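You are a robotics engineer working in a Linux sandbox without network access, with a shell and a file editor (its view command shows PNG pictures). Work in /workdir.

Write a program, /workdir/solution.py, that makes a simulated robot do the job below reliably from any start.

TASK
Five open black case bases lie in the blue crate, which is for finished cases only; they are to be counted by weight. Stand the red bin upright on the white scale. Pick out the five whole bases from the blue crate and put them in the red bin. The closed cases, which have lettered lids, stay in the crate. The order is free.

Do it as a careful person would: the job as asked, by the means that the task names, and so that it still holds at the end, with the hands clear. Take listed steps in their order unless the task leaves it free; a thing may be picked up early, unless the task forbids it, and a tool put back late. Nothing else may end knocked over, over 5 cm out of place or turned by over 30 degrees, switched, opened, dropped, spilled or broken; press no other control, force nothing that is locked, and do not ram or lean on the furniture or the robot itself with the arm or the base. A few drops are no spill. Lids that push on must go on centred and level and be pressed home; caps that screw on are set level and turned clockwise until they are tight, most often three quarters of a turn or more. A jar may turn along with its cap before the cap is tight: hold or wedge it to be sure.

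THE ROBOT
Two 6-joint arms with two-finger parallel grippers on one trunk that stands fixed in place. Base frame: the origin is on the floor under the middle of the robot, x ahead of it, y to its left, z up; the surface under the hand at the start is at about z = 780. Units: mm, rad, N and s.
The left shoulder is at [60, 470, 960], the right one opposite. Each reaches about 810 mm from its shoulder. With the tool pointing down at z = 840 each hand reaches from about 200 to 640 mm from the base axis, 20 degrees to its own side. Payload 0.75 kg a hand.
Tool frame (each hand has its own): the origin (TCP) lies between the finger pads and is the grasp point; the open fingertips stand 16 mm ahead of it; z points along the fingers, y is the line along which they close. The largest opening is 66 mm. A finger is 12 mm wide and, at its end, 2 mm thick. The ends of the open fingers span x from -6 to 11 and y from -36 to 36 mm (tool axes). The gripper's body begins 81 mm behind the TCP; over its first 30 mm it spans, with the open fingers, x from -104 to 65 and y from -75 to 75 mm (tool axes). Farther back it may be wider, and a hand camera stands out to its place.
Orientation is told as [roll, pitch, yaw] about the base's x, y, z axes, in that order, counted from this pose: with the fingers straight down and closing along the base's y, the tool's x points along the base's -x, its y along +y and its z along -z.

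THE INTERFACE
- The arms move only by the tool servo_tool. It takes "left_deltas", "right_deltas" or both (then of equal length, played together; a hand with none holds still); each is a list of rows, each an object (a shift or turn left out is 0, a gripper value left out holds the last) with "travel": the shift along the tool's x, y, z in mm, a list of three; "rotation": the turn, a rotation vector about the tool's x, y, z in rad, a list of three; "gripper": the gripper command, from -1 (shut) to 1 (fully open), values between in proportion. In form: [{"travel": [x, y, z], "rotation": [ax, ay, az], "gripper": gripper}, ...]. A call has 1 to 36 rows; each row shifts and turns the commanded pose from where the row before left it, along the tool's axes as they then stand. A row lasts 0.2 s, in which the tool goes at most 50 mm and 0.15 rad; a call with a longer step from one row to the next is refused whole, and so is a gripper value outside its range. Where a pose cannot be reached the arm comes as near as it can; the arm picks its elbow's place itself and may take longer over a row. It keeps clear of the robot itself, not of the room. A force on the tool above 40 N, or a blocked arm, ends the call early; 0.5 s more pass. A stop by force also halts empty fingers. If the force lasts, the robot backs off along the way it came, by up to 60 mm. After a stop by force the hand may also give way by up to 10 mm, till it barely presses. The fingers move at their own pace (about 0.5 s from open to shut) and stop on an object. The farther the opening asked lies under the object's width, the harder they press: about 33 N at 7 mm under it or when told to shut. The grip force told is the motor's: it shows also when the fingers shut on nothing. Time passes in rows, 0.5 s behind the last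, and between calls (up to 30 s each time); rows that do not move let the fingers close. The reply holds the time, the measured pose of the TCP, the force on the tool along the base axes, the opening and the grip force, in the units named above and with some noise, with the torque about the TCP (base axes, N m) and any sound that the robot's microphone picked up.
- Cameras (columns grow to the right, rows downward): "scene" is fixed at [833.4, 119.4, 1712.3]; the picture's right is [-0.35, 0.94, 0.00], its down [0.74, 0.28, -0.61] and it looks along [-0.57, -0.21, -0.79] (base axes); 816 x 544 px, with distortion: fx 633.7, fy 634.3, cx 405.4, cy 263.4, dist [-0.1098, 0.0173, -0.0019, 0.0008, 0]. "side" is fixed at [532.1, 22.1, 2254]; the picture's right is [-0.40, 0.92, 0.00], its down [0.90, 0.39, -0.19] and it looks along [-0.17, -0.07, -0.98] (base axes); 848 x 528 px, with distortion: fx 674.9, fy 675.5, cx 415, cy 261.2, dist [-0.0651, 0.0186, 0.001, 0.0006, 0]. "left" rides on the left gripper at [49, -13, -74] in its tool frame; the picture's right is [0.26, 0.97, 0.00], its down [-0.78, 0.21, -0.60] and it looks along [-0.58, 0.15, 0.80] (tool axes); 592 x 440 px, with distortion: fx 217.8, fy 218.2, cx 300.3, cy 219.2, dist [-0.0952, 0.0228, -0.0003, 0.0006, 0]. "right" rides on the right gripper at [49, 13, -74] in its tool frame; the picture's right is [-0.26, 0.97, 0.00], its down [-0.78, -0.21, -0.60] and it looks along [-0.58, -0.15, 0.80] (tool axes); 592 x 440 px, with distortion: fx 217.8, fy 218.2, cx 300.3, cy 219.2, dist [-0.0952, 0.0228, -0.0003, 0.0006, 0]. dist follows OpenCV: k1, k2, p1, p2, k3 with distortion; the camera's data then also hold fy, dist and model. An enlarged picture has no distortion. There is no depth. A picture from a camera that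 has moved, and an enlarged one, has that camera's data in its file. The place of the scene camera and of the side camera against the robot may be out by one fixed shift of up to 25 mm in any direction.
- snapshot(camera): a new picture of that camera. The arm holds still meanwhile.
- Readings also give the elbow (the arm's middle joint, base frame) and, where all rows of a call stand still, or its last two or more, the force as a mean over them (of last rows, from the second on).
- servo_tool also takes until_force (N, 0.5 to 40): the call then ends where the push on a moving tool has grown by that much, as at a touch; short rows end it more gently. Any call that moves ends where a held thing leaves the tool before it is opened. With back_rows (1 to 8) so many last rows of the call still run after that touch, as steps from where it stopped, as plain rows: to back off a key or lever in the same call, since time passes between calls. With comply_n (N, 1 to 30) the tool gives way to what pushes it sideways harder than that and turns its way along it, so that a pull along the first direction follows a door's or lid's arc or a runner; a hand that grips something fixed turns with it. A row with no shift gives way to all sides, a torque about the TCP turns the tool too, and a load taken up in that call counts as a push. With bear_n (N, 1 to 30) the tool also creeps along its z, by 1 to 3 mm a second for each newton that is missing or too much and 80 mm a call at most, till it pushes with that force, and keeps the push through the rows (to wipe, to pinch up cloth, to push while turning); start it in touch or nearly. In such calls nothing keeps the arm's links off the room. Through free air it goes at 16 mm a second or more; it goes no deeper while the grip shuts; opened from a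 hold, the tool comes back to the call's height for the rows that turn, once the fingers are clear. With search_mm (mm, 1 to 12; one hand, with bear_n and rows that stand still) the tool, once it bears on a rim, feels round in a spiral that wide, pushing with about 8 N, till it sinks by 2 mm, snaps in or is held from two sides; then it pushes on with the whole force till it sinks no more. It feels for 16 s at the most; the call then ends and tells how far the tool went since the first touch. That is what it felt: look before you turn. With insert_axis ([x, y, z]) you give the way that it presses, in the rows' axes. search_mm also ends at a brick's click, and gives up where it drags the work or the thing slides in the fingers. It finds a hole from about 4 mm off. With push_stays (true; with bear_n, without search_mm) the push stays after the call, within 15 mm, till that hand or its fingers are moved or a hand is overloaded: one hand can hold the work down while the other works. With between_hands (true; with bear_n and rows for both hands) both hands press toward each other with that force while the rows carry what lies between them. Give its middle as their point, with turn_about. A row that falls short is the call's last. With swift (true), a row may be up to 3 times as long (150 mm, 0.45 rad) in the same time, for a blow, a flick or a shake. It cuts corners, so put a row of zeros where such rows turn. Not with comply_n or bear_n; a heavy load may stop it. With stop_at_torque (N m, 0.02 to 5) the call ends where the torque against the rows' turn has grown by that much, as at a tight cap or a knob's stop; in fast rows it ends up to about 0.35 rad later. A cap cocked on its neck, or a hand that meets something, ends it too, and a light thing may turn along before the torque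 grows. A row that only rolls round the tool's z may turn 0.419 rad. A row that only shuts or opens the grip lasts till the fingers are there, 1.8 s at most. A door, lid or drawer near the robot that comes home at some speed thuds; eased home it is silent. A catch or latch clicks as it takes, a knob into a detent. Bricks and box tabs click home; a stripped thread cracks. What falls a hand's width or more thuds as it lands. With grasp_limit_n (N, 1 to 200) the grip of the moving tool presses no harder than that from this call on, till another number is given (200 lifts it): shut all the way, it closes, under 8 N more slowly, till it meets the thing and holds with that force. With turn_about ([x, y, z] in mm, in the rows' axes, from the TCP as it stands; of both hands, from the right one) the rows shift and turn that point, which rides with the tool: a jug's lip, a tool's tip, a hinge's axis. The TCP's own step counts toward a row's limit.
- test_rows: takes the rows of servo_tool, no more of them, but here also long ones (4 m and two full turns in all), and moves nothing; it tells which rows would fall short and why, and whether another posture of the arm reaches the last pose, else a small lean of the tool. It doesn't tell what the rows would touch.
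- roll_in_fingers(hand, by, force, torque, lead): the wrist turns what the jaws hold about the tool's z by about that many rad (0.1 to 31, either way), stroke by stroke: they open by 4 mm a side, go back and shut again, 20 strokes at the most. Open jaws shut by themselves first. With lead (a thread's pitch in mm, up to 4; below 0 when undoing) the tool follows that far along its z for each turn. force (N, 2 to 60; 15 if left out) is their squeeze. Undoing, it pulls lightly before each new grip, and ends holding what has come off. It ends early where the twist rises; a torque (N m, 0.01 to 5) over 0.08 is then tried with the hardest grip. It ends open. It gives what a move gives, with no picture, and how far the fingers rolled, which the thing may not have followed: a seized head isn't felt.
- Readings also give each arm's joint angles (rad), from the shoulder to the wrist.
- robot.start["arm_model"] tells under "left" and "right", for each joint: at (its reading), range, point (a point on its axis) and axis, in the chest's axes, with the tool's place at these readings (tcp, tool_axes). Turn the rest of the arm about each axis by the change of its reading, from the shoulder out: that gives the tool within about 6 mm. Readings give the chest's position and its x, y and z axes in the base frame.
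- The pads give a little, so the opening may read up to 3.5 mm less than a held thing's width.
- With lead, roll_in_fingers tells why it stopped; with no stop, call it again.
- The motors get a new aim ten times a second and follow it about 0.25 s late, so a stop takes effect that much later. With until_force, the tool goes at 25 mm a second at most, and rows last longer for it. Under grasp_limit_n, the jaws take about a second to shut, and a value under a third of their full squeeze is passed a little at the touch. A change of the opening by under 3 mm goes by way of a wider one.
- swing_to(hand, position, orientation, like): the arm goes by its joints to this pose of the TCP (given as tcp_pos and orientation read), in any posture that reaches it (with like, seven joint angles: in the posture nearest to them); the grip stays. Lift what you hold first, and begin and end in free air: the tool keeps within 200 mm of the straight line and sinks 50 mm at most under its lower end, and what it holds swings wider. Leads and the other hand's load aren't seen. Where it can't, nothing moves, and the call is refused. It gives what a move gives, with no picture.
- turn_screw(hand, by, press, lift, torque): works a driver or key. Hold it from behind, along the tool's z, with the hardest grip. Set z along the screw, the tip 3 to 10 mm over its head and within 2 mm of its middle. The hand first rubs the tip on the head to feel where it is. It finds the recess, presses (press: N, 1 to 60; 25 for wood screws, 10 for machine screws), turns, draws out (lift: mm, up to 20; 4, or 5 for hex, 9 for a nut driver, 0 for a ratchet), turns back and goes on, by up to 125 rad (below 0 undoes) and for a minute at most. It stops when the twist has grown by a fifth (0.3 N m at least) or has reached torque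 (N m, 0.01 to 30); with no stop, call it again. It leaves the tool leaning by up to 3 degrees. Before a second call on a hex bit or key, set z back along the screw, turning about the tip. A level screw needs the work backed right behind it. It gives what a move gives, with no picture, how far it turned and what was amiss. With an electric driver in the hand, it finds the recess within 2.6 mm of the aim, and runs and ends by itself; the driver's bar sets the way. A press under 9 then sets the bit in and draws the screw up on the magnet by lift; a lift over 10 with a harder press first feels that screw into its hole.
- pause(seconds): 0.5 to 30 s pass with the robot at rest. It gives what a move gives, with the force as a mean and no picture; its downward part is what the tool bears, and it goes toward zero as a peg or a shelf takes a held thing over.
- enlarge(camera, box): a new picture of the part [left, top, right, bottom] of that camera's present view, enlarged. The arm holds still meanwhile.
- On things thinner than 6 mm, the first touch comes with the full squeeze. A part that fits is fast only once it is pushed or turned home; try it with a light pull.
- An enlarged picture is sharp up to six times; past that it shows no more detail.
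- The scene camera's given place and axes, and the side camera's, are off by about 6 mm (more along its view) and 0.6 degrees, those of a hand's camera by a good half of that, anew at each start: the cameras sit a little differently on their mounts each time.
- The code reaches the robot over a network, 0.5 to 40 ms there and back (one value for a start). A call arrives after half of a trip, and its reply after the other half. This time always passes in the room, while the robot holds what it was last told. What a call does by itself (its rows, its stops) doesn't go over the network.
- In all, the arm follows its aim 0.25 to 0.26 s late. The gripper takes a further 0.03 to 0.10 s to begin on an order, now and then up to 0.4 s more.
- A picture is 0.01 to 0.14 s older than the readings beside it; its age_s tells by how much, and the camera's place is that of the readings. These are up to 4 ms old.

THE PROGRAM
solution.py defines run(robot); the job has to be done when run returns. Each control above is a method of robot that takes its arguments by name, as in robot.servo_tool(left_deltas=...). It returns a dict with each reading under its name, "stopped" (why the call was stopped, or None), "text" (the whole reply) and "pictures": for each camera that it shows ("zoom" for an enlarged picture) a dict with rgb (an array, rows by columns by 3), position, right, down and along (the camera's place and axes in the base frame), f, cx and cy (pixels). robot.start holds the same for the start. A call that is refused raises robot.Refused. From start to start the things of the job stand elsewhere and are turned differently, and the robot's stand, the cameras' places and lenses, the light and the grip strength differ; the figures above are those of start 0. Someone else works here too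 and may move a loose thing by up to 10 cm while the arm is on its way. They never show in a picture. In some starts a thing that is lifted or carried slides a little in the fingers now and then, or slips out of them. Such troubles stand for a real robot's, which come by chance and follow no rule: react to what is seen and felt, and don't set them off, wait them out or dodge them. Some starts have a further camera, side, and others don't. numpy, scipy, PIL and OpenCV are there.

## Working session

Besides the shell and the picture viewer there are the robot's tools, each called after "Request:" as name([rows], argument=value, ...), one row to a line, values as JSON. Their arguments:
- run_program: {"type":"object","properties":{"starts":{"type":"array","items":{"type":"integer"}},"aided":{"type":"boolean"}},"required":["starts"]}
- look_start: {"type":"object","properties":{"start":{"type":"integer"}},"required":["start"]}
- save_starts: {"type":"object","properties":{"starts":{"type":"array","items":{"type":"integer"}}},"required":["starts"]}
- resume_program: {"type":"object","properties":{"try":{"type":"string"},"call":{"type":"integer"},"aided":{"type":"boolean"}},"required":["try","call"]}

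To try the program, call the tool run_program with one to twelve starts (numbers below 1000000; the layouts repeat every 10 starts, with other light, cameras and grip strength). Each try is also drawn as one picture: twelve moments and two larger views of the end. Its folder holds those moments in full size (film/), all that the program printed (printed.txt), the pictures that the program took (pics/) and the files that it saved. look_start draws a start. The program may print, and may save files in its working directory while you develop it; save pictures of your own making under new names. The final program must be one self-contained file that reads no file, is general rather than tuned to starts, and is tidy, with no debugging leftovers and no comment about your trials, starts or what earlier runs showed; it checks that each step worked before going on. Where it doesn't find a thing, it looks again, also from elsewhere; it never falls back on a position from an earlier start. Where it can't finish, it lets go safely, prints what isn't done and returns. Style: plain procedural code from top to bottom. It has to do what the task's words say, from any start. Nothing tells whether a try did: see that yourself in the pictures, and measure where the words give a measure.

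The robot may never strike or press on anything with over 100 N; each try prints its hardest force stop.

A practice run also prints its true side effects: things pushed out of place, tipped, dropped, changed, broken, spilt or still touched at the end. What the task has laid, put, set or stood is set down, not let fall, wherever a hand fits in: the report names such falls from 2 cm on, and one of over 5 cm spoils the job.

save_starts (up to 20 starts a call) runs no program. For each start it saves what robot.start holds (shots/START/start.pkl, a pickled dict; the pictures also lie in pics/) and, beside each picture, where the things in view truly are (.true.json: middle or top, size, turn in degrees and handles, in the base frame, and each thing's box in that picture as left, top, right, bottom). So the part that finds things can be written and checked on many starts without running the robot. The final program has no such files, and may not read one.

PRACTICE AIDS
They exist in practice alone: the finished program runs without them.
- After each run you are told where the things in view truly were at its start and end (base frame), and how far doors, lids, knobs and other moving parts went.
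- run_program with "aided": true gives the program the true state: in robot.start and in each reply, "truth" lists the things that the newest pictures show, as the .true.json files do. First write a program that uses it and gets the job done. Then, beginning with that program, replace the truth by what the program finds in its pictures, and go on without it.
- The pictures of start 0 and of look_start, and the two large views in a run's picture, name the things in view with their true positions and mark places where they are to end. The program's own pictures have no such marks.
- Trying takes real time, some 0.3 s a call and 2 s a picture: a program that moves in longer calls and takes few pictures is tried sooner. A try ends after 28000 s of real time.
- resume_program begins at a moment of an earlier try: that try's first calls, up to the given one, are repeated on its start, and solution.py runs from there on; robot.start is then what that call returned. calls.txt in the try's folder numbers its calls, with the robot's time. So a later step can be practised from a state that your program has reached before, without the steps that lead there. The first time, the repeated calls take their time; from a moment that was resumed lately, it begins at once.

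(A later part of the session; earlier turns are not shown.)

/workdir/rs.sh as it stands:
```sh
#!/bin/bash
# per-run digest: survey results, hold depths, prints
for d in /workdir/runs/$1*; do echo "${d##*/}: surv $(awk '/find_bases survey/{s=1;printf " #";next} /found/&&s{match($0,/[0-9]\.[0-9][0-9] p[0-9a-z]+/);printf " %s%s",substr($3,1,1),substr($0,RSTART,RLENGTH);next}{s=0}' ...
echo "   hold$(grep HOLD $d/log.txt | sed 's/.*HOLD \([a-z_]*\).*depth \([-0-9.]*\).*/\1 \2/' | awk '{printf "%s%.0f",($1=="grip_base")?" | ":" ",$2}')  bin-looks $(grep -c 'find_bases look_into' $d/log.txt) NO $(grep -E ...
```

Request:
run_program(starts=[28,29,30,31,32,33,34,35], aided=true)

```text
start 28: the program ran to its end; ended at 655 s after 356 calls; force stops 0; side effects: none; picture: runs/018_start28/film.png
truly, at the start (base frame, mm): parts bin middle [361.0, -410.0, 842.0], turned 91.0 degrees; scale pan top [370.0, -92.0, 798.0], turned 0.0 degrees; case base middle [475.0, 90.0, 803.0], turned 0.0 degrees; case base middle [340.0, 209.0, 803.0], turned 0.0 degrees; case base middle [345.0, 90.0, 803.0], turned 0.0 degrees; case base middle [476.0, 211.0, 828.0], turned 3.0 degrees; case base middle [342.0, 308.0, 804.0], turned 3.0 degrees; finished case crate middle [410.0, 200.0, 865.0], turned -90.0 degrees; scale middle [370.0, -110.0, 789.0], turned 0.0 degrees; scale tare button middle [425.0, -196.0, 799.0], slid to -0.0 (shut 0.0, open 2.0); ribbed case lid middle [466.0, 221.0, 806.0], turned 2.0 degrees; card case middle [466.0, 221.0, 803.0], turned 2.0 degrees; ribbed case lid middle [466.0, 314.0, 831.0], turned 1.0 degrees; card case middle [466.0, 314.0, 829.0], turned 1.0 degrees; ribbed case lid middle [467.0, 315.0, 806.0], turned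 -1.0 degrees; card case middle [467.0, 315.0, 804.0], turned -1.0 degrees
truly, at the end (base frame, mm): parts bin middle [351.0, -91.0, 860.0], turned -90.0 degrees; scale pan top [370.0, -92.0, 798.0], turned 0.0 degrees; case base middle [315.0, -91.0, 813.0], turned 89.0 degrees; case base middle [314.0, -91.0, 858.0], turned -89.0 degrees; case base middle [314.0, -88.0, 881.0], turned 90.0 degrees; case base middle [315.0, -92.0, 836.0], turned 89.0 degrees; case base middle [315.0, -99.0, 903.0], turned 90.0 degrees; finished case crate middle [410.0, 201.0, 865.0], turned -90.0 degrees; ribbed case lid middle [474.0, 313.0, 832.0], turned 0.0 degrees; ribbed case lid middle [457.0, 313.0, 807.0], turned -1.0 degrees; card case middle [474.0, 313.0, 829.0], turned 0.0 degrees; card case middle [457.0, 313.0, 803.0], turned -1.0 degrees; parts bin middle [380.0, 550.0, 842.0], turned -87.0 degrees; ribbed case lid middle [467.0, 222.0, 806.0], turned 2.0 degrees; scale tare button middle [425.0, -196.0, 799.0], slid to -0.0 (shut 0.0, open 2.0); card case middle [467.0, 222.0, 803.0], turned 2.0 degrees
truly, parts that move: scale tare button slides from 0 (shut) to 2 (open) mm: -0 at the start, -0 to -0 on the way, -0 at the end
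67 Looking again, since the bin has been moved
654 Done: the bin stands on the scale with the five bases in it.

start 29: the program ran to its end; ended at 577 s after 340 calls; force stops 0; side effects: none; picture: runs/018_start29/film.png
truly, at the start (base frame, mm): parts bin middle [322.0, -327.0, 842.0], turned 13.0 degrees; scale pan top [370.0, -42.0, 798.0], turned 0.0 degrees; case base middle [475.0, 140.0, 803.0], turned 0.0 degrees; case base middle [340.0, 259.0, 803.0], turned 0.0 degrees; case base middle [345.0, 140.0, 803.0], turned 0.0 degrees; case base middle [476.0, 261.0, 828.0], turned 3.0 degrees; case base middle [342.0, 358.0, 804.0], turned 3.0 degrees; finished case crate middle [410.0, 250.0, 865.0], turned -90.0 degrees; scale middle [370.0, -60.0, 789.0], turned 0.0 degrees; ribbed case lid middle [466.0, 271.0, 806.0], turned 2.0 degrees; scale tare button middle [425.0, -146.0, 799.0], slid to -0.0 (shut 0.0, open 2.0); card case middle [466.0, 271.0, 803.0], turned 2.0 degrees; ribbed case lid middle [466.0, 364.0, 831.0], turned 1.0 degrees; card case middle [466.0, 364.0, 829.0], turned 1.0 degrees; ribbed case lid middle [467.0, 365.0, 806.0], turned -1.0 degrees; card case middle [466.0, 365.0, 804.0], turned -1.0 degrees
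truly, at the end (base frame, mm): parts bin middle [369.0, -40.0, 860.0], turned -90.0 degrees; scale pan top [370.0, -42.0, 798.0], turned 0.0 degrees; case base middle [332.0, -41.0, 836.0], turned 90.0 degrees; case base middle [330.0, -43.0, 858.0], turned -90.0 degrees; case base middle [336.0, -39.0, 903.0], turned 90.0 degrees; case base middle [334.0, -39.0, 813.0], turned 89.0 degrees; case base middle [333.0, -43.0, 881.0], turned -89.0 degrees; finished case crate middle [409.0, 250.0, 865.0], turned -90.0 degrees; ribbed case lid middle [467.0, 363.0, 832.0], turned 1.0 degrees; card case middle [467.0, 363.0, 829.0], turned 1.0 degrees; ribbed case lid middle [467.0, 364.0, 807.0], turned 0.0 degrees; ribbed case lid middle [466.0, 271.0, 806.0], turned 2.0 degrees; card case middle [467.0, 364.0, 803.0], turned 0.0 degrees; card case middle [466.0, 271.0, 803.0], turned 2.0 degrees; scale tare button middle [425.0, -146.0, 799.0], slid to -0.0 (shut 0.0, open 2.0); parts bin middle [380.0, 600.0, 842.0], turned -87.0 degrees
truly, parts that move: scale tare button slides from 0 (shut) to 2 (open) mm: -0 at the start, -0 to -0 on the way, -0 at the end
577 Done: the bin stands on the scale with the five bases in it.

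start 30: the program ran to its end; ended at 599 s after 332 calls; force stops 0; side effects: none; picture: runs/018_start30/film.png
truly, at the start (base frame, mm): parts bin middle [359.0, -397.0, 842.0], turned -23.0 degrees; scale pan top [320.0, -92.0, 798.0], turned 0.0 degrees; case base middle [425.0, 90.0, 803.0], turned 0.0 degrees; case base middle [290.0, 209.0, 803.0], turned 0.0 degrees; case base middle [295.0, 90.0, 803.0], turned 0.0 degrees; case base middle [426.0, 211.0, 828.0], turned 3.0 degrees; case base middle [292.0, 308.0, 804.0], turned 3.0 degrees; scale middle [320.0, -110.0, 789.0], turned 0.0 degrees; finished case crate middle [360.0, 200.0, 865.0], turned -90.0 degrees; scale tare button middle [375.0, -196.0, 799.0], slid to -0.0 (shut 0.0, open 2.0); ribbed case lid middle [416.0, 221.0, 806.0], turned 2.0 degrees; card case middle [416.0, 221.0, 803.0], turned 2.0 degrees; ribbed case lid middle [416.0, 314.0, 831.0], turned 1.0 degrees; card case middle [416.0, 314.0, 829.0], turned 1.0 degrees; ribbed case lid middle [417.0, 315.0, 806.0], turned -1.0 degrees; card case middle [417.0, 315.0, 804.0], turned -1.0 degrees
truly, at the end (base frame, mm): parts bin middle [314.0, -89.0, 860.0], turned -89.0 degrees; scale pan top [320.0, -92.0, 798.0], turned 0.0 degrees; case base middle [275.0, -86.0, 813.0], turned 90.0 degrees; case base middle [278.0, -90.0, 881.0], turned -89.0 degrees; case base middle [276.0, -85.0, 903.0], turned 91.0 degrees; case base middle [276.0, -88.0, 836.0], turned 90.0 degrees; case base middle [277.0, -94.0, 858.0], turned -90.0 degrees; finished case crate middle [360.0, 200.0, 865.0], turned -90.0 degrees; ribbed case lid middle [416.0, 314.0, 832.0], turned 2.0 degrees; card case middle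 [416.0, 314.0, 829.0], turned 2.0 degrees; ribbed case lid middle [416.0, 314.0, 807.0], turned 0.0 degrees; card case middle [416.0, 314.0, 803.0], turned 0.0 degrees; ribbed case lid middle [417.0, 221.0, 806.0], turned 2.0 degrees; scale tare button middle [375.0, -196.0, 799.0], slid to -0.0 (shut 0.0, open 2.0); parts bin middle [330.0, 550.0, 842.0], turned -87.0 degrees; card case middle [417.0, 221.0, 803.0], turned 2.0 degrees
truly, parts that move: scale tare button slides from 0 (shut) to 2 (open) mm: -0 at the start, -0 to -0 on the way, -0 at the end
598 Done: the bin stands on the scale with the five bases in it.

start 31: the program ran to its end; ended at 589 s after 336 calls; force stops 0; side effects: none; picture: runs/018_start31/film.png
truly, at the start (base frame, mm): parts bin middle [334.0, -365.0, 842.0], turned 92.0 degrees; scale pan top [370.0, -42.0, 798.0], turned 0.0 degrees; case base middle [475.0, 140.0, 803.0], turned 0.0 degrees; case base middle [340.0, 259.0, 803.0], turned 0.0 degrees; case base middle [345.0, 140.0, 803.0], turned 0.0 degrees; case base middle [477.0, 261.0, 828.0], turned 3.0 degrees; case base middle [342.0, 358.0, 804.0], turned 3.0 degrees; finished case crate middle [410.0, 250.0, 865.0], turned -90.0 degrees; scale middle [370.0, -60.0, 789.0], turned 0.0 degrees; scale tare button middle [425.0, -146.0, 799.0], slid to -0.0 (shut 0.0, open 2.0); ribbed case lid middle [466.0, 271.0, 806.0], turned 2.0 degrees; card case middle [466.0, 271.0, 803.0], turned 2.0 degrees; ribbed case lid middle [466.0, 364.0, 831.0], turned 1.0 degrees; card case middle [466.0, 364.0, 829.0], turned 1.0 degrees; ribbed case lid middle [467.0, 365.0, 806.0], turned -1.0 degrees; card case middle [467.0, 365.0, 804.0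], turned -1.0 degrees
truly, at the end (base frame, mm): parts bin middle [369.0, -35.0, 860.0], turned -90.0 degrees; scale pan top [370.0, -42.0, 798.0], turned 0.0 degrees; case base middle [331.0, -33.0, 813.0], turned 89.0 degrees; case base middle [331.0, -36.0, 858.0], turned -89.0 degrees; case base middle [332.0, -34.0, 903.0], turned 91.0 degrees; case base middle [334.0, -34.0, 836.0], turned 90.0 degrees; case base middle [333.0, -35.0, 881.0], turned -90.0 degrees; finished case crate middle [409.0, 250.0, 865.0], turned -90.0 degrees; ribbed case lid middle [466.0, 362.0, 832.0], turned 3.0 degrees; card case middle [466.0, 362.0, 829.0], turned 3.0 degrees; ribbed case lid middle [466.0, 363.0, 807.0], turned 1.0 degrees; ribbed case lid middle [466.0, 271.0, 806.0], turned 2.0 degrees; card case middle [466.0, 363.0, 803.0], turned 1.0 degrees; card case middle [466.0, 271.0, 803.0], turned 2.0 degrees; scale tare button middle [425.0, -146.0, 799.0], slid to -0.0 (shut 0.0, open 2.0); parts bin middle [380.0, 600.0, 842.0], turned -87.0 degrees
truly, parts that move: scale tare button slides from 0 (shut) to 2 (open) mm: -0 at the start, -0 to -0 on the way, -0 at the end
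589 Done: the bin stands on the scale with the five bases in it.

start 32: the program ran to its end; ended at 661 s after 371 calls; force stops 0; side effects: none; picture: runs/018_start32/film.png
truly, at the start (base frame, mm): parts bin middle [352.0, -304.0, 842.0], turned -79.0 degrees; scale pan top [370.0, -42.0, 798.0], turned 0.0 degrees; case base middle [475.0, 140.0, 803.0], turned 0.0 degrees; case base middle [340.0, 259.0, 803.0], turned 0.0 degrees; case base middle [345.0, 140.0, 803.0], turned 0.0 degrees; case base middle [477.0, 261.0, 828.0], turned 3.0 degrees; case base middle [342.0, 358.0, 804.0], turned 3.0 degrees; finished case crate middle [410.0, 250.0, 865.0], turned -90.0 degrees; scale middle [370.0, -60.0, 789.0], turned 0.0 degrees; scale tare button middle [425.0, -146.0, 799.0], slid to -0.0 (shut 0.0, open 2.0); ribbed case lid middle [466.0, 271.0, 806.0], turned 2.0 degrees; card case middle [466.0, 271.0, 803.0], turned 2.0 degrees; ribbed case lid middle [466.0, 364.0, 831.0], turned 1.0 degrees; card case middle [466.0, 364.0, 829.0], turned 1.0 degrees; ribbed case lid middle [467.0, 365.0, 806.0], turned -1.0 degrees; card case middle [467.0, 365.0, 804.0], turned -1.0 degrees
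truly, at the end (base frame, mm): parts bin middle [367.0, -39.0, 860.0], turned -90.0 degrees; scale pan top [370.0, -42.0, 798.0], turned 0.0 degrees; case base middle [331.0, -40.0, 813.0], turned 89.0 degrees; case base middle [334.0, -41.0, 858.0], turned -90.0 degrees; case base middle [330.0, -39.0, 903.0], turned 90.0 degrees; case base middle [332.0, -38.0, 836.0], turned 89.0 degrees; case base middle [333.0, -41.0, 881.0], turned -90.0 degrees; finished case crate middle [410.0, 250.0, 865.0], turned -90.0 degrees; ribbed case lid middle [467.0, 364.0, 832.0], turned 2.0 degrees; card case middle [467.0, 364.0, 829.0], turned 2.0 degrees; ribbed case lid middle [467.0, 364.0, 807.0], turned -1.0 degrees; ribbed case lid middle [467.0, 271.0, 806.0], turned 2.0 degrees; card case middle [467.0, 365.0, 803.0], turned -1.0 degrees; card case middle [467.0, 271.0, 803.0], turned 2.0 degrees; scale tare button middle [425.0, -146.0, 799.0], slid to -0.0 (shut 0.0, open 2.0); parts bin middle [380.0, 600.0, 842.0], turned -87.0 degrees
truly, parts that move: scale tare button slides from 0 (shut) to 2 (open) mm: -0 at the start, -0 to -0 on the way, -0 at the end
508 Looking again, since the base is not where it was
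660 Done: the bin stands on the scale with the five bases in it.

start 33: the program ran to its end; ended at 663 s after 355 calls; force stops 0; side effects: none; picture: runs/018_start33/film.png
truly, at the start (base frame, mm): parts bin middle [372.0, -381.0, 842.0], turned -1.0 degrees; scale pan top [420.0, -92.0, 798.0], turned 0.0 degrees; case base middle [525.0, 90.0, 803.0], turned 0.0 degrees; case base middle [390.0, 209.0, 803.0], turned 0.0 degrees; case base middle [395.0, 90.0, 803.0], turned 0.0 degrees; case base middle [526.0, 211.0, 828.0], turned 3.0 degrees; case base middle [392.0, 308.0, 804.0], turned 3.0 degrees; scale middle [420.0, -110.0, 789.0], turned 0.0 degrees; finished case crate middle [460.0, 200.0, 865.0], turned -90.0 degrees; scale tare button middle [475.0, -196.0, 799.0], slid to -0.0 (shut 0.0, open 2.0); ribbed case lid middle [516.0, 221.0, 806.0], turned 2.0 degrees; card case middle [516.0, 221.0, 803.0], turned 2.0 degrees; ribbed case lid middle [516.0, 314.0, 831.0], turned 1.0 degrees; card case middle [516.0, 314.0, 829.0], turned 1.0 degrees; ribbed case lid middle [517.0, 315.0, 806.0], turned -1.0 degrees; card case middle [516.0, 315.0, 804.0], turned -1.0 degrees
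truly, at the end (base frame, mm): parts bin middle [394.0, -88.0, 860.0], turned -89.0 degrees; scale pan top [420.0, -92.0, 798.0], turned 0.0 degrees; case base middle [358.0, -86.0, 903.0], turned -90.0 degrees; case base middle [357.0, -90.0, 858.0], turned -90.0 degrees; case base middle [356.0, -88.0, 881.0], turned 90.0 degrees; case base middle [358.0, -94.0, 813.0], turned -90.0 degrees; case base middle [357.0, -90.0, 836.0], turned -90.0 degrees; finished case crate middle [460.0, 200.0, 865.0], turned -90.0 degrees; ribbed case lid middle [520.0, 313.0, 832.0], turned 2.0 degrees; card case middle [520.0, 313.0, 829.0], turned 2.0 degrees; ribbed case lid middle [517.0, 314.0, 807.0], turned 0.0 degrees; parts bin middle [430.0, 550.0, 842.0], turned -87.0 degrees; scale tare button middle [475.0, -196.0, 799.0], slid to -0.0 (shut 0.0, open 2.0); card case middle [517.0, 314.0, 803.0], turned 0.0 degrees; ribbed case lid middle [517.0, 221.0, 806.0], turned 2.0 degrees; scale middle [420.0, -110.0, 789.0], turned 0.0 degrees
truly, parts that move: scale tare button slides from 0 (shut) to 2 (open) mm: -0 at the start, -0 to -0 on the way, -0 at the end
72 Looking again, since the bin has been moved
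662 Done: the bin stands on the scale with the five bases in it.

start 34: the program ran to its end; ended at 618 s after 335 calls; force stops 0; side effects: none; picture: runs/018_start34/film.png
truly, at the start (base frame, mm): parts bin middle [361.0, -402.0, 842.0], turned 12.0 degrees; scale pan top [370.0, -92.0, 798.0], turned 0.0 degrees; case base middle [475.0, 90.0, 803.0], turned 0.0 degrees; case base middle [340.0, 209.0, 803.0], turned 0.0 degrees; case base middle [345.0, 90.0, 803.0], turned 0.0 degrees; case base middle [476.0, 211.0, 828.0], turned 3.0 degrees; case base middle [342.0, 308.0, 804.0], turned 3.0 degrees; finished case crate middle [410.0, 200.0, 865.0], turned -90.0 degrees; scale middle [370.0, -110.0, 789.0], turned 0.0 degrees; ribbed case lid middle [466.0, 221.0, 806.0], turned 2.0 degrees; scale tare button middle [425.0, -196.0, 799.0], slid to -0.0 (shut 0.0, open 2.0); card case middle [466.0, 221.0, 803.0], turned 2.0 degrees; ribbed case lid middle [466.0, 314.0, 831.0], turned 1.0 degrees; card case middle [466.0, 314.0, 829.0], turned 1.0 degrees; ribbed case lid middle [467.0, 315.0, 806.0], turned -1.0 degrees; card case middle [467.0, 315.0, 804.0], turned -1.0 degrees
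truly, at the end (base frame, mm): parts bin middle [351.0, -87.0, 860.0], turned -90.0 degrees; scale pan top [370.0, -92.0, 798.0], turned 0.0 degrees; case base middle [316.0, -84.0, 813.0], turned 89.0 degrees; case base middle [315.0, -85.0, 903.0], turned 90.0 degrees; case base middle [317.0, -85.0, 881.0], turned 90.0 degrees; case base middle [316.0, -85.0, 836.0], turned 89.0 degrees; case base middle [318.0, -88.0, 858.0], turned -90.0 degrees; finished case crate middle [410.0, 200.0, 865.0], turned -90.0 degrees; ribbed case lid middle [466.0, 314.0, 832.0], turned 2.0 degrees; card case middle [466.0, 314.0, 829.0], turned 2.0 degrees; ribbed case lid middle [466.0, 314.0, 807.0], turned -1.0 degrees; scale tare button middle [425.0, -196.0, 799.0], slid to -0.0 (shut 0.0, open 2.0); card case middle [466.0, 314.0, 803.0], turned -1.0 degrees; parts bin middle [380.0, 550.0, 842.0], turned -87.0 degrees; ribbed case lid middle [466.0, 221.0, 806.0], turned 2.0 degrees; card case middle [466.0, 221.0, 803.0], turned 2.0 degrees
truly, parts that move: scale tare button slides from 0 (shut) to 2 (open) mm: -0 at the start, -0 to -0 on the way, -0 at the end
618 Done: the bin stands on the scale with the five bases in it.

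start 35: the program ran to its end; ended at 596 s after 335 calls; force stops 0; side effects: none; picture: runs/018_start35/film.png
truly, at the start (base frame, mm): parts bin middle [375.0, -409.0, 842.0], turned 82.0 degrees; scale pan top [370.0, -42.0, 798.0], turned 0.0 degrees; case base middle [475.0, 140.0, 803.0], turned 0.0 degrees; case base middle [340.0, 259.0, 803.0], turned 0.0 degrees; case base middle [345.0, 140.0, 803.0], turned 0.0 degrees; case base middle [476.0, 261.0, 828.0], turned 3.0 degrees; case base middle [342.0, 358.0, 804.0], turned 3.0 degrees; finished case crate middle [410.0, 250.0, 865.0], turned -90.0 degrees; scale middle [370.0, -60.0, 789.0], turned 0.0 degrees; ribbed case lid middle [466.0, 271.0, 806.0], turned 2.0 degrees; scale tare button middle [425.0, -146.0, 799.0], slid to -0.0 (shut 0.0, open 2.0); card case middle [466.0, 271.0, 803.0], turned 2.0 degrees; ribbed case lid middle [466.0, 364.0, 831.0], turned 1.0 degrees; card case middle [466.0, 364.0, 829.0], turned 1.0 degrees; ribbed case lid middle [467.0, 365.0, 806.0], turned -1.0 degrees; card case middle [466.0, 365.0, 804.0], turned -1.0 degrees
truly, at the end (base frame, mm): parts bin middle [366.0, -36.0, 860.0], turned -90.0 degrees; scale pan top [370.0, -42.0, 798.0], turned 0.0 degrees; case base middle [330.0, -35.0, 813.0], turned 89.0 degrees; case base middle [337.0, -35.0, 858.0], turned -90.0 degrees; case base middle [337.0, -33.0, 903.0], turned 89.0 degrees; case base middle [329.0, -36.0, 836.0], turned 90.0 degrees; case base middle [330.0, -35.0, 881.0], turned -90.0 degrees; finished case crate middle [410.0, 250.0, 865.0], turned -90.0 degrees; ribbed case lid middle [467.0, 362.0, 832.0], turned 3.0 degrees; card case middle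 [467.0, 362.0, 829.0], turned 3.0 degrees; ribbed case lid middle [467.0, 363.0, 807.0], turned 0.0 degrees; ribbed case lid middle [467.0, 271.0, 806.0], turned 2.0 degrees; card case middle [467.0, 363.0, 803.0], turned 0.0 degrees; card case middle [467.0, 271.0, 803.0], turned 2.0 degrees; scale tare button middle [425.0, -146.0, 799.0], slid to -0.0 (shut 0.0, open 2.0); parts bin middle [380.0, 600.0, 842.0], turned -87.0 degrees
truly, parts that move: scale tare button slides from 0 (shut) to 2 (open) mm: -0 at the start, -0 to -0 on the way, -0 at the end
596 Done: the bin stands on the scale with the five bases in it.
```

```bash
cd /workdir && ls && cat build.sh && wc -l src/*.py && ls runs | tail -20 && ./rs.sh 018
```

```text
bl.py
build.sh
dbg.py
ds
ds.py
e1.pkl
e1.py
e2.py
e3.py
e4.py
e5.pkl
e5.py
e6.py
e7.py
ed.py
ff.py
ff2.py
fig.py
fitbin.py
fr1.py
fr2.py
gam.py
inj.py
lg.sh
lt.py
mont.py
off.py
ov.py
p1.py
p2.py
p3.py
p4.py
p5.py
p6.py
pf.py
pics
rs.sh
runs
shots
sl.py
sl2.py
sol.py
solution.py
src
start0
summ.py
t1.py
t10.py
t11.py
t2.py
t3.py
t4.py
t5.py
t6.py
t7.py
t8.py
t9.py
te.py
th.py
tr.py
v
xlib.py
#!/bin/bash
cd /workdir; cat src/[a-z]_*.py > sol.py; if [ -n "$1" ]; then cat sol.py "$@" > solution.py; else cp sol.py solution.py; fi
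  157 src/a_geometry.py
  144 src/b_model.py
  207 src/c_vision.py
   81 src/d_bases.py
  138 src/e_moves.py
  115 src/f_plan.py
  405 src/g_task.py
 1247 total
015_start12
015_start15
015_start16
015_start17
016_start18
016_start19
016_start20
016_start21
016_start23
016_start24
017_start26
017_start27
018_start28
018_start29
018_start30
018_start31
018_start32
018_start33
018_start34
018_start35
018_start28: surv  # b2.59p2 b2.09p3 b2.00p3 b1.96p7 b1.04p14 l0.72p127
   hold | 16 16 16 16 | 15 15 15 15 | 16 17 16 16 | 16 16 16 16 | 15 15 17 17  bin-looks 2 NO 4
018_start29: surv  # b1.76p4 b1.64p6 b1.58p3 b1.41p2 b0.96p15 l0.96p78
   hold | 16 16 16 15 | 13 13 13 13 | 17 18 11 11 | 15 15 12 12 | 16 16 16 16  bin-looks 1 NO 1
018_start30: surv  # b1.78p3 b1.58p5 b1.55p2 b1.29p3 b1.16p12 l0.95p85
   hold | 15 15 14 15 | 15 15 15 15 | 13 13 12 12 | 14 14 12 12 | 15 15 14 13  bin-looks 2 NO 0
018_start31: surv  # b1.60p1 b1.28p3 b1.20p3 b1.16p4 l0.86p94 b0.72p12
   hold | 16 16 15 15 | 16 16 16 16 | 17 17 16 16 | 15 15 14 14 | 15 15 15 15  bin-looks 1 NO 1
018_start32: surv  # b1.52p1 b1.06p3 b1.03p5 b0.98p12 b0.60p3 l0.47p89 # b1.20p2 l0.31p90
   hold | 14 15 13 13 | 15 15 15 15 | 16 17 16 16 | 13 13 12 12 | 16 16 12 12  bin-looks 1 NO 0
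018_start33: surv  # b2.11p3 b1.87p3 b1.52p5 b1.06p4 b0.98p13 l0.66p116
   hold | 15 14 13 14 | 13 13 12 12 | 15 15 14 14 | 16 16 16 16 | 15 16 15 15  bin-looks 1 NO 4
018_start34: surv  # b1.54p2 b1.50p3 b1.46p6 b1.34p3 l1.04p95 b1.00p13
   hold | 15 15 15 15 | 16 15 15 15 | 16 16 15 15 | 16 16 16 16 | 14 14 13 13  bin-looks 1 NO 1
018_start35: surv  # b1.98p2 b1.77p3 b1.35p7 b0.98p3 l0.91p90 b0.88p15
   hold | 16 16 16 16 | 16 16 16 16 | 16 17 16 16 | 14 14 12 12 | 16 16 16 16  bin-looks 2 NO 1
```

```bash
cd /workdir && cat src/a_geometry.py src/b_model.py
```

```text
"""Stand the red bin on the scale and move the five open case bases from the crate into it.

Lengths are in mm, angles in rad, poses are 4x4 matrices in the base frame.  The arms' readings
are some degrees off, so every picture also corrects a model of their errors, and all moves are
made with the corrected poses.
"""
import functools
import itertools

import cv2
import numpy as np
from scipy.ndimage import map_coordinates
from scipy.optimize import minimize
from scipy.spatial import ConvexHull
from scipy.spatial.transform import Rotation

TABLE = 780.0
SAFE = TABLE + 215
REACH = 575.0
PINCH_OPENING, PINCH_HEIGHT, HELD_WIDTH = 20.0, 7.0, 0.35
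LEAST_DEPTH, LETTERED = 9.5, 0.022
FINGERTIP = (2.8, 0, 16)
JOINTS = [0, 1, 3, 4, 5, 6]
PLAY = np.radians([0.12, 0.95, 0.35, 0.15, 0.2, 0.2])
DOWN = np.diag([-1.0, 1.0, -1.0])
S = {}


class Trouble(Exception):
    """A step that could not be done."""


# ---------------------------------------------------------------- geometry

def frame(position=(0, 0, 0), turn=(0, 0, 0)):
    T = np.eye(4)
    T[:3, :3] = cv2.Rodrigues(np.array(turn, float))[0]
    T[:3, 3] = position
    return T


def flat(x, y, z, yaw):
    return frame((x, y, z), (0, 0, yaw))


def inverse(T):
    return np.linalg.inv(T)


def carry(T, points):
    return np.asarray(points, float) @ T[:3, :3].T + T[:3, 3]


def turn_of(T):
    return Rotation.from_matrix(T[:3, :3]).as_rotvec()


def yaw_of(T):
    return np.arctan2(T[1, 0] - T[0, 1], T[0, 0] + T[1, 1])


def tilt_of(T):
    return np.arccos(np.clip(T[2, 2], -1, 1))


def wrap(angle):
    return (angle + np.pi) % (2 * np.pi) - np.pi


def corners(xs, ys, zs):
    return np.array(list(itertools.product(xs, ys, zs)), float)


def ring(half_x, half_y, z, radius, steps=2):
    """The corner points of a level rectangle with rounded corners."""
    arc = np.linspace(0, np.pi / 2, steps)
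    quarter = np.c_[half_x - radius * (1 - np.cos(arc)), half_y - radius * (1 - np.sin(arc)), np.full(steps, z)]
    return np.concatenate([quarter * sign for sign in corners((1, -1), (1, -1), (1,))])


def solid(*points):
    """The convex hull of the points: its corners, its planes, and its edges with their two planes."""
    points = np.concatenate(points)
    hull = ConvexHull(points)
    planes, plane_of = np.unique(hull.equations.round(5) + 0.0, axis=0, return_inverse=True)
    plane_of = plane_of.ravel()
    edges = [[*np.delete(hull.simplices[i], k), plane_of[i], plane_of[j]]
             for i, near in enumerate(hull.neighbors) for k, j in enumerate(near) if plane_of[i] < plane_of[j]]
    return {'points': points, 'planes': planes, 'edges': np.array(edges)}


def along_edges(part, edges, spacing):
    """Evenly spread points on these edges of a solid, with the edges' directions."""
    points, ways = [np.zeros((0, 3))], [np.zeros((0, 3))]
    for a, b in part['points'][edges[:, :2]]:
        length = np.linalg.norm(b - a)
        count = max(1, round(length / spacing))
        points.append(a + np.outer((np.arange(count) + 0.5) / count, b - a))
        ways.append(np.tile((b - a) / length, (count, 1)))
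    return np.concatenate(points), np.concatenate(ways)


def first_hit(parts, eye, points):
    """At what share of the way from the eye to each point the ray first meets one of the solids."""
    first = np.full(len(points), np.inf)
    for part in parts:
        slope = (points - eye) @ part['planes'][:, :3].T + 1e-9
        share = -(part['planes'] @ [*eye, 1]) / slope
        enter = np.where(slope < 0, share, 0).max(1)
        leave = np.where(slope > 0, share, np.inf).min(1)
        first = np.where(enter < leave, np.minimum(first, enter), first)
    return first


def gaps(parts, points):
    """Each point's distance from the nearest of the solids; below zero inside one."""
    return np.min([(points @ part['planes'][:, :3].T + part['planes'][:, 3]).max(1) for part in parts], axis=0)


# ---------------------------------------------------------------- shapes, each about the middle of its underside

CRATE_FLOOR, CRATE_TOP = 12.0, 170.0
SCALE_TOP = 18.0
PAN, TARE = np.array([0, 18, SCALE_TOP]), np.array([55, -86, SCALE_TOP])
BIN_FLOOR, BIN_TOP, STACK = 4.0, 125.0, -35.0
BASE_HEIGHT = 22.0
RIM = np.array([59.0, 36.7])

CRATE_HULL = np.r_[ring(149, 198.5, 0, 9), ring(151.3, 200.7, 168, 9)]
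SHAPES = {
    'crate': [solid(corners((-140, 140), (-190, 190), (0, CRATE_FLOOR)))]
    + [solid(CRATE_HULL[sign * CRATE_HULL[:, 0] > 0], corners((sign * 138,), (-189, 189), (0, 168))) for sign in (1, -1)]
    + [solid(CRATE_HULL[sign * CRATE_HULL[:, 1] > 0], corners((-139, 139), (sign * 188,), (0, 168))) for sign in (1, -1)],
    'scale': [solid(ring(84.3, 108.9, 17.2, 18.5, 4), ring(84.3, 108.9, 13, 18.5, 4))],
    # The bin's low front is at its -y end.
    'bin': [solid(corners((-71, 71), (-111, 112.5), (0, 6))),
            solid(corners((-71, 71), (-111, -108), (0,)), corners((-69, 69), (-116.5, -113.5), (69,))),
            solid(corners((-71, 71), (109.5, 112.5), (0,)), corners((-75, 75), (112, 117), (127,)))]
    + [solid(corners((sign * 67, sign * 71), (-111, 112.5), (0,)), corners((sign * 67, sign * 75), (-117.7, 117), (127,)))
       for sign in (1, -1)],
    'base': [solid(corners((-62.5, 62.5), (-40, 40), (0,)), corners((-60, 60), (-37.5, 37.5), (BASE_HEIGHT,)))],
}


@functools.cache
def finger_shape(opening):
    """The wedges of the two fingers, in the tool frame."""
    wedge = np.r_[corners((-2.2, 7.8), (0, 1.55), (16,)), corners((-21.5, 22.3), (4.5, 22.7), (-47,))]
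    return [solid((wedge + [0, opening / 2, 0]) * [1, sign, 1]) for sign in (1, -1)]


@functools.cache
def knuckle_shape(opening):
    """The thick upper parts of the two fingers, in the tool frame."""
    return [solid((corners((-24, 26), (2, 55), (-42, -60)) + [0, opening / 2, 0]) * [1, sign, 1]) for sign in (1, -1)]


# ---------------------------------------------------------------- what is known: arms' errors and things' poses

def begin(robot):
    """Set up the estimate: a vector of small errors with its covariance."""
    arm = [0.03] * 6 + [0.001, 0.002, 0.003, 0.01, 0.015, 0.001] + [0.003] * 6 + [3.0, 3.0, 5.0] + [0.005] * 3
    fixed = [12.0] * 3 + [0.008] * 3
    spreads = {'left': arm, 'right': arm, 'scene': fixed, 'side': fixed, **{thing: [1.0] * 6 for thing in SHAPES}}
    ends = np.cumsum([len(spread) for spread in spreads.values()])
    S.clear()
    S.update(robot=robot, places={}, arms={}, mounts={}, play={}, failed=[], brought=0, pile=0.0, blue=0.65, errors=np.zeros(ends[-1]),
             covariance=np.diag(np.concatenate(list(spreads.values())) ** 2),
             slots={name: np.arange(end - len(spread), end) for (name, spread), end in zip(spreads.items(), ends)})
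    take_readings(robot.start)
    for hand in ('left', 'right'):
        S['mounts'][hand] = inverse(S['arms'][hand]['tool']) @ given_place(robot.start['pictures'][hand])


def given_place(picture):
    T = frame(picture['position'])
    T[:3, :3] = Rotation.from_matrix(np.c_[picture['right'], picture['down'], picture['along']]).as_matrix()
    return T


def turn_joints(arm, angles):
    """The arm as it stands when its joints have turned on by these angles."""
    T = np.eye(4)
    axes, points = [], []
    for axis, point, angle in zip(arm['axes'], arm['points'], angles):
        axes.append(T[:3, :3] @ axis)
        points.append(carry(T, point))
        step = frame(point, axis * angle)
        step[:3, 3] -= step[:3, :3] @ point
        T = T @ step
    return {'axes': np.array(axes), 'points': np.array(points), 'tool': T @ arm['tool'], 'angles': arm['angles'] + angles}


def take_readings(reply):
    """Note where the arms read now. The small part of their errors that depends on the posture fades as they move."""
    S['reply'] = reply
    for hand in ('left', 'right'):
        model = S['robot'].start['arm_model'][hand]
        axes = np.array(model['axis'])[JOINTS]
        home = {'axes': axes / np.linalg.norm(axes, axis=1)[:, None], 'tool': np.eye(4), 'angles': np.array(model['at'])[JOINTS],
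                'points': np.array(model['point'])[JOINTS] + reply['chest position']}
        arm = turn_joints(home, np.array(reply[hand + '_joint angles'])[JOINTS] - home['angles'])
        arm['tool'] = frame(reply[hand + '_tcp_pos'])
        arm['tool'][:3, :3] = Rotation.from_euler('xyz', reply[hand + '_orientation']).as_matrix() @ DOWN
        fading = np.exp(-np.linalg.norm(arm['angles'] - S['arms'].get(hand, arm)['angles']) / 0.6)
        local = S['slots'][hand][12:18]
        S['errors'][local] *= fading
        S['covariance'][local] *= fading
        S['covariance'][:, local] *= fading
        S['covariance'][local, local] += 0.003 ** 2 * (1 - fading ** 2)
        S['arms'][hand] = arm


def joint_errors(hand, arm, errors):
    """By how much the joints differ from their readings: an offset, a sag under the links' weight and a local part."""
    at = arm['points']
    weights = np.array([7.7, 3.1, 4.0, 1.2, 5.9]) / 1000
    centres = np.array([0.3 * at[1] + 0.7 * at[2], (at[2] + at[3]) / 2, 0.4 * at[3] + 0.6 * at[4], (at[4] + at[5]) / 2,
                        carry(arm['tool'], (-24, 0, -95))])
    levers = np.array([weights[max(0, j - 1):] @ (centres[max(0, j - 1):] - at[j]) for j in range(6)])
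    torques = levers[:, 0] * arm['axes'][:, 1] - levers[:, 1] * arm['axes'][:, 0]
    own = errors[S['slots'][hand]]
    return own[:6] + (own[6:12] + [0, 0.003, 0.003, 0, 0, 0]) * torques + own[12:18]


def pose(name, errors=None):
    """The best estimate of the true pose of a hand's tool or of a thing."""
    errors = S['errors'] if errors is None else errors
    if name in S['arms']:
        return turn_joints(S['arms'][name], joint_errors(name, S['arms'][name], errors))['tool']
    own = errors[S['slots'][name]]
    holder, place = S['places'][name]
    return (pose(holder, errors) @ place if holder else place) @ frame(own[:3], own[3:])


def camera_pose(picture, errors=None):
    errors = S['errors'] if errors is None else errors
    camera = picture['camera']
    if 'place' in picture:
        return picture['place']
    own = errors[S['slots'][camera][-6:]]
    place = pose(camera, errors) @ S['mounts'][camera] if camera in S['arms'] else given_place(picture)
    return place @ frame(own[:3], own[3:])


def kept(picture):
    """A hand's picture that stays of use when the arm has moved on."""
    return {**picture, 'place': camera_pose(picture), 'fingers': view_of(picture, picture['camera'])}


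def suppose(thing, T, shift, yaw, lift=1.0, tilt=0.002, holder=None):
    """Take the thing to be at T give or take so much, riding with the holder if there is one."""
    slot = S['slots'][thing]
    S['places'][thing] = (holder, inverse(pose(holder)) @ T if holder else T)
    S['errors'][slot] = 0
    S['covariance'][slot] = 0
    S['covariance'][:, slot] = 0
    S['covariance'][slot, slot] = np.array([shift, shift, lift, tilt, tilt, yaw]) ** 2


def unsettle(thing, spreads):
    """Allow that the thing has moved by about so much along and about its own axes."""
    S['covariance'][S['slots'][thing], S['slots'][thing]] += np.square(spreads)


def project(picture, view, points):
    """The pixels of points, given the pose of their frame in the camera's frame."""
    seen = carry(view, points)
    return seen[:, :2] / np.maximum(seen[:, 2:], 1.0) * picture['f'] + [picture['cx'], picture['cy']]


def view_of(picture, name, errors=None):
    if name == picture['camera'] and 'fingers' in picture:
        return picture['fingers']
    return inverse(camera_pose(picture, errors)) @ pose(name, errors)


def fit_marks(marks, prior):
    """Correct the estimate so that the things' edge points fall on the lines where the pictures show them."""
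    names = {mark['name'] for mark in marks} | {mark['picture']['camera'] for mark in marks if 'place' not in mark['picture']}
    names |= {S['places'][name][0] for name in names if name in S['places']} - {None}
    active = np.concatenate([S['slots'][name] for name in sorted(names)])
    noise = np.concatenate([mark['noise'] for mark in marks])
    tolerance = min(mark['radius'] for mark in marks if mark['count']) / 3
    stiffness = np.linalg.inv(prior['covariance'])

    def misses(errors):
        return np.concatenate([((project(mark['picture'], view_of(mark['picture'], mark['name'], errors), mark['points']) - mark['pixels'])
                                * mark['normals']).sum(1) for mark in marks])

    miss = misses(S['errors'])
    slopes = np.zeros((len(miss), len(S['errors'])))
    for index in active:
        slopes[:, index] = (misses(S['errors'] + 1e-5 * (np.arange(len(S['errors'])) == index)) - miss) / 1e-5
    for _ in range(4):
        weights = 1 / (1 + (miss / tolerance) ** 2) / noise ** 2
        S['covariance'] = np.linalg.inv(stiffness + slopes.T @ (weights[:, None] * slopes))
        S['errors'] = S['errors'] - S['covariance'] @ (slopes.T @ (weights * miss) + stiffness @ (S['errors'] - prior['errors']))
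        miss = misses(S['errors'])
```

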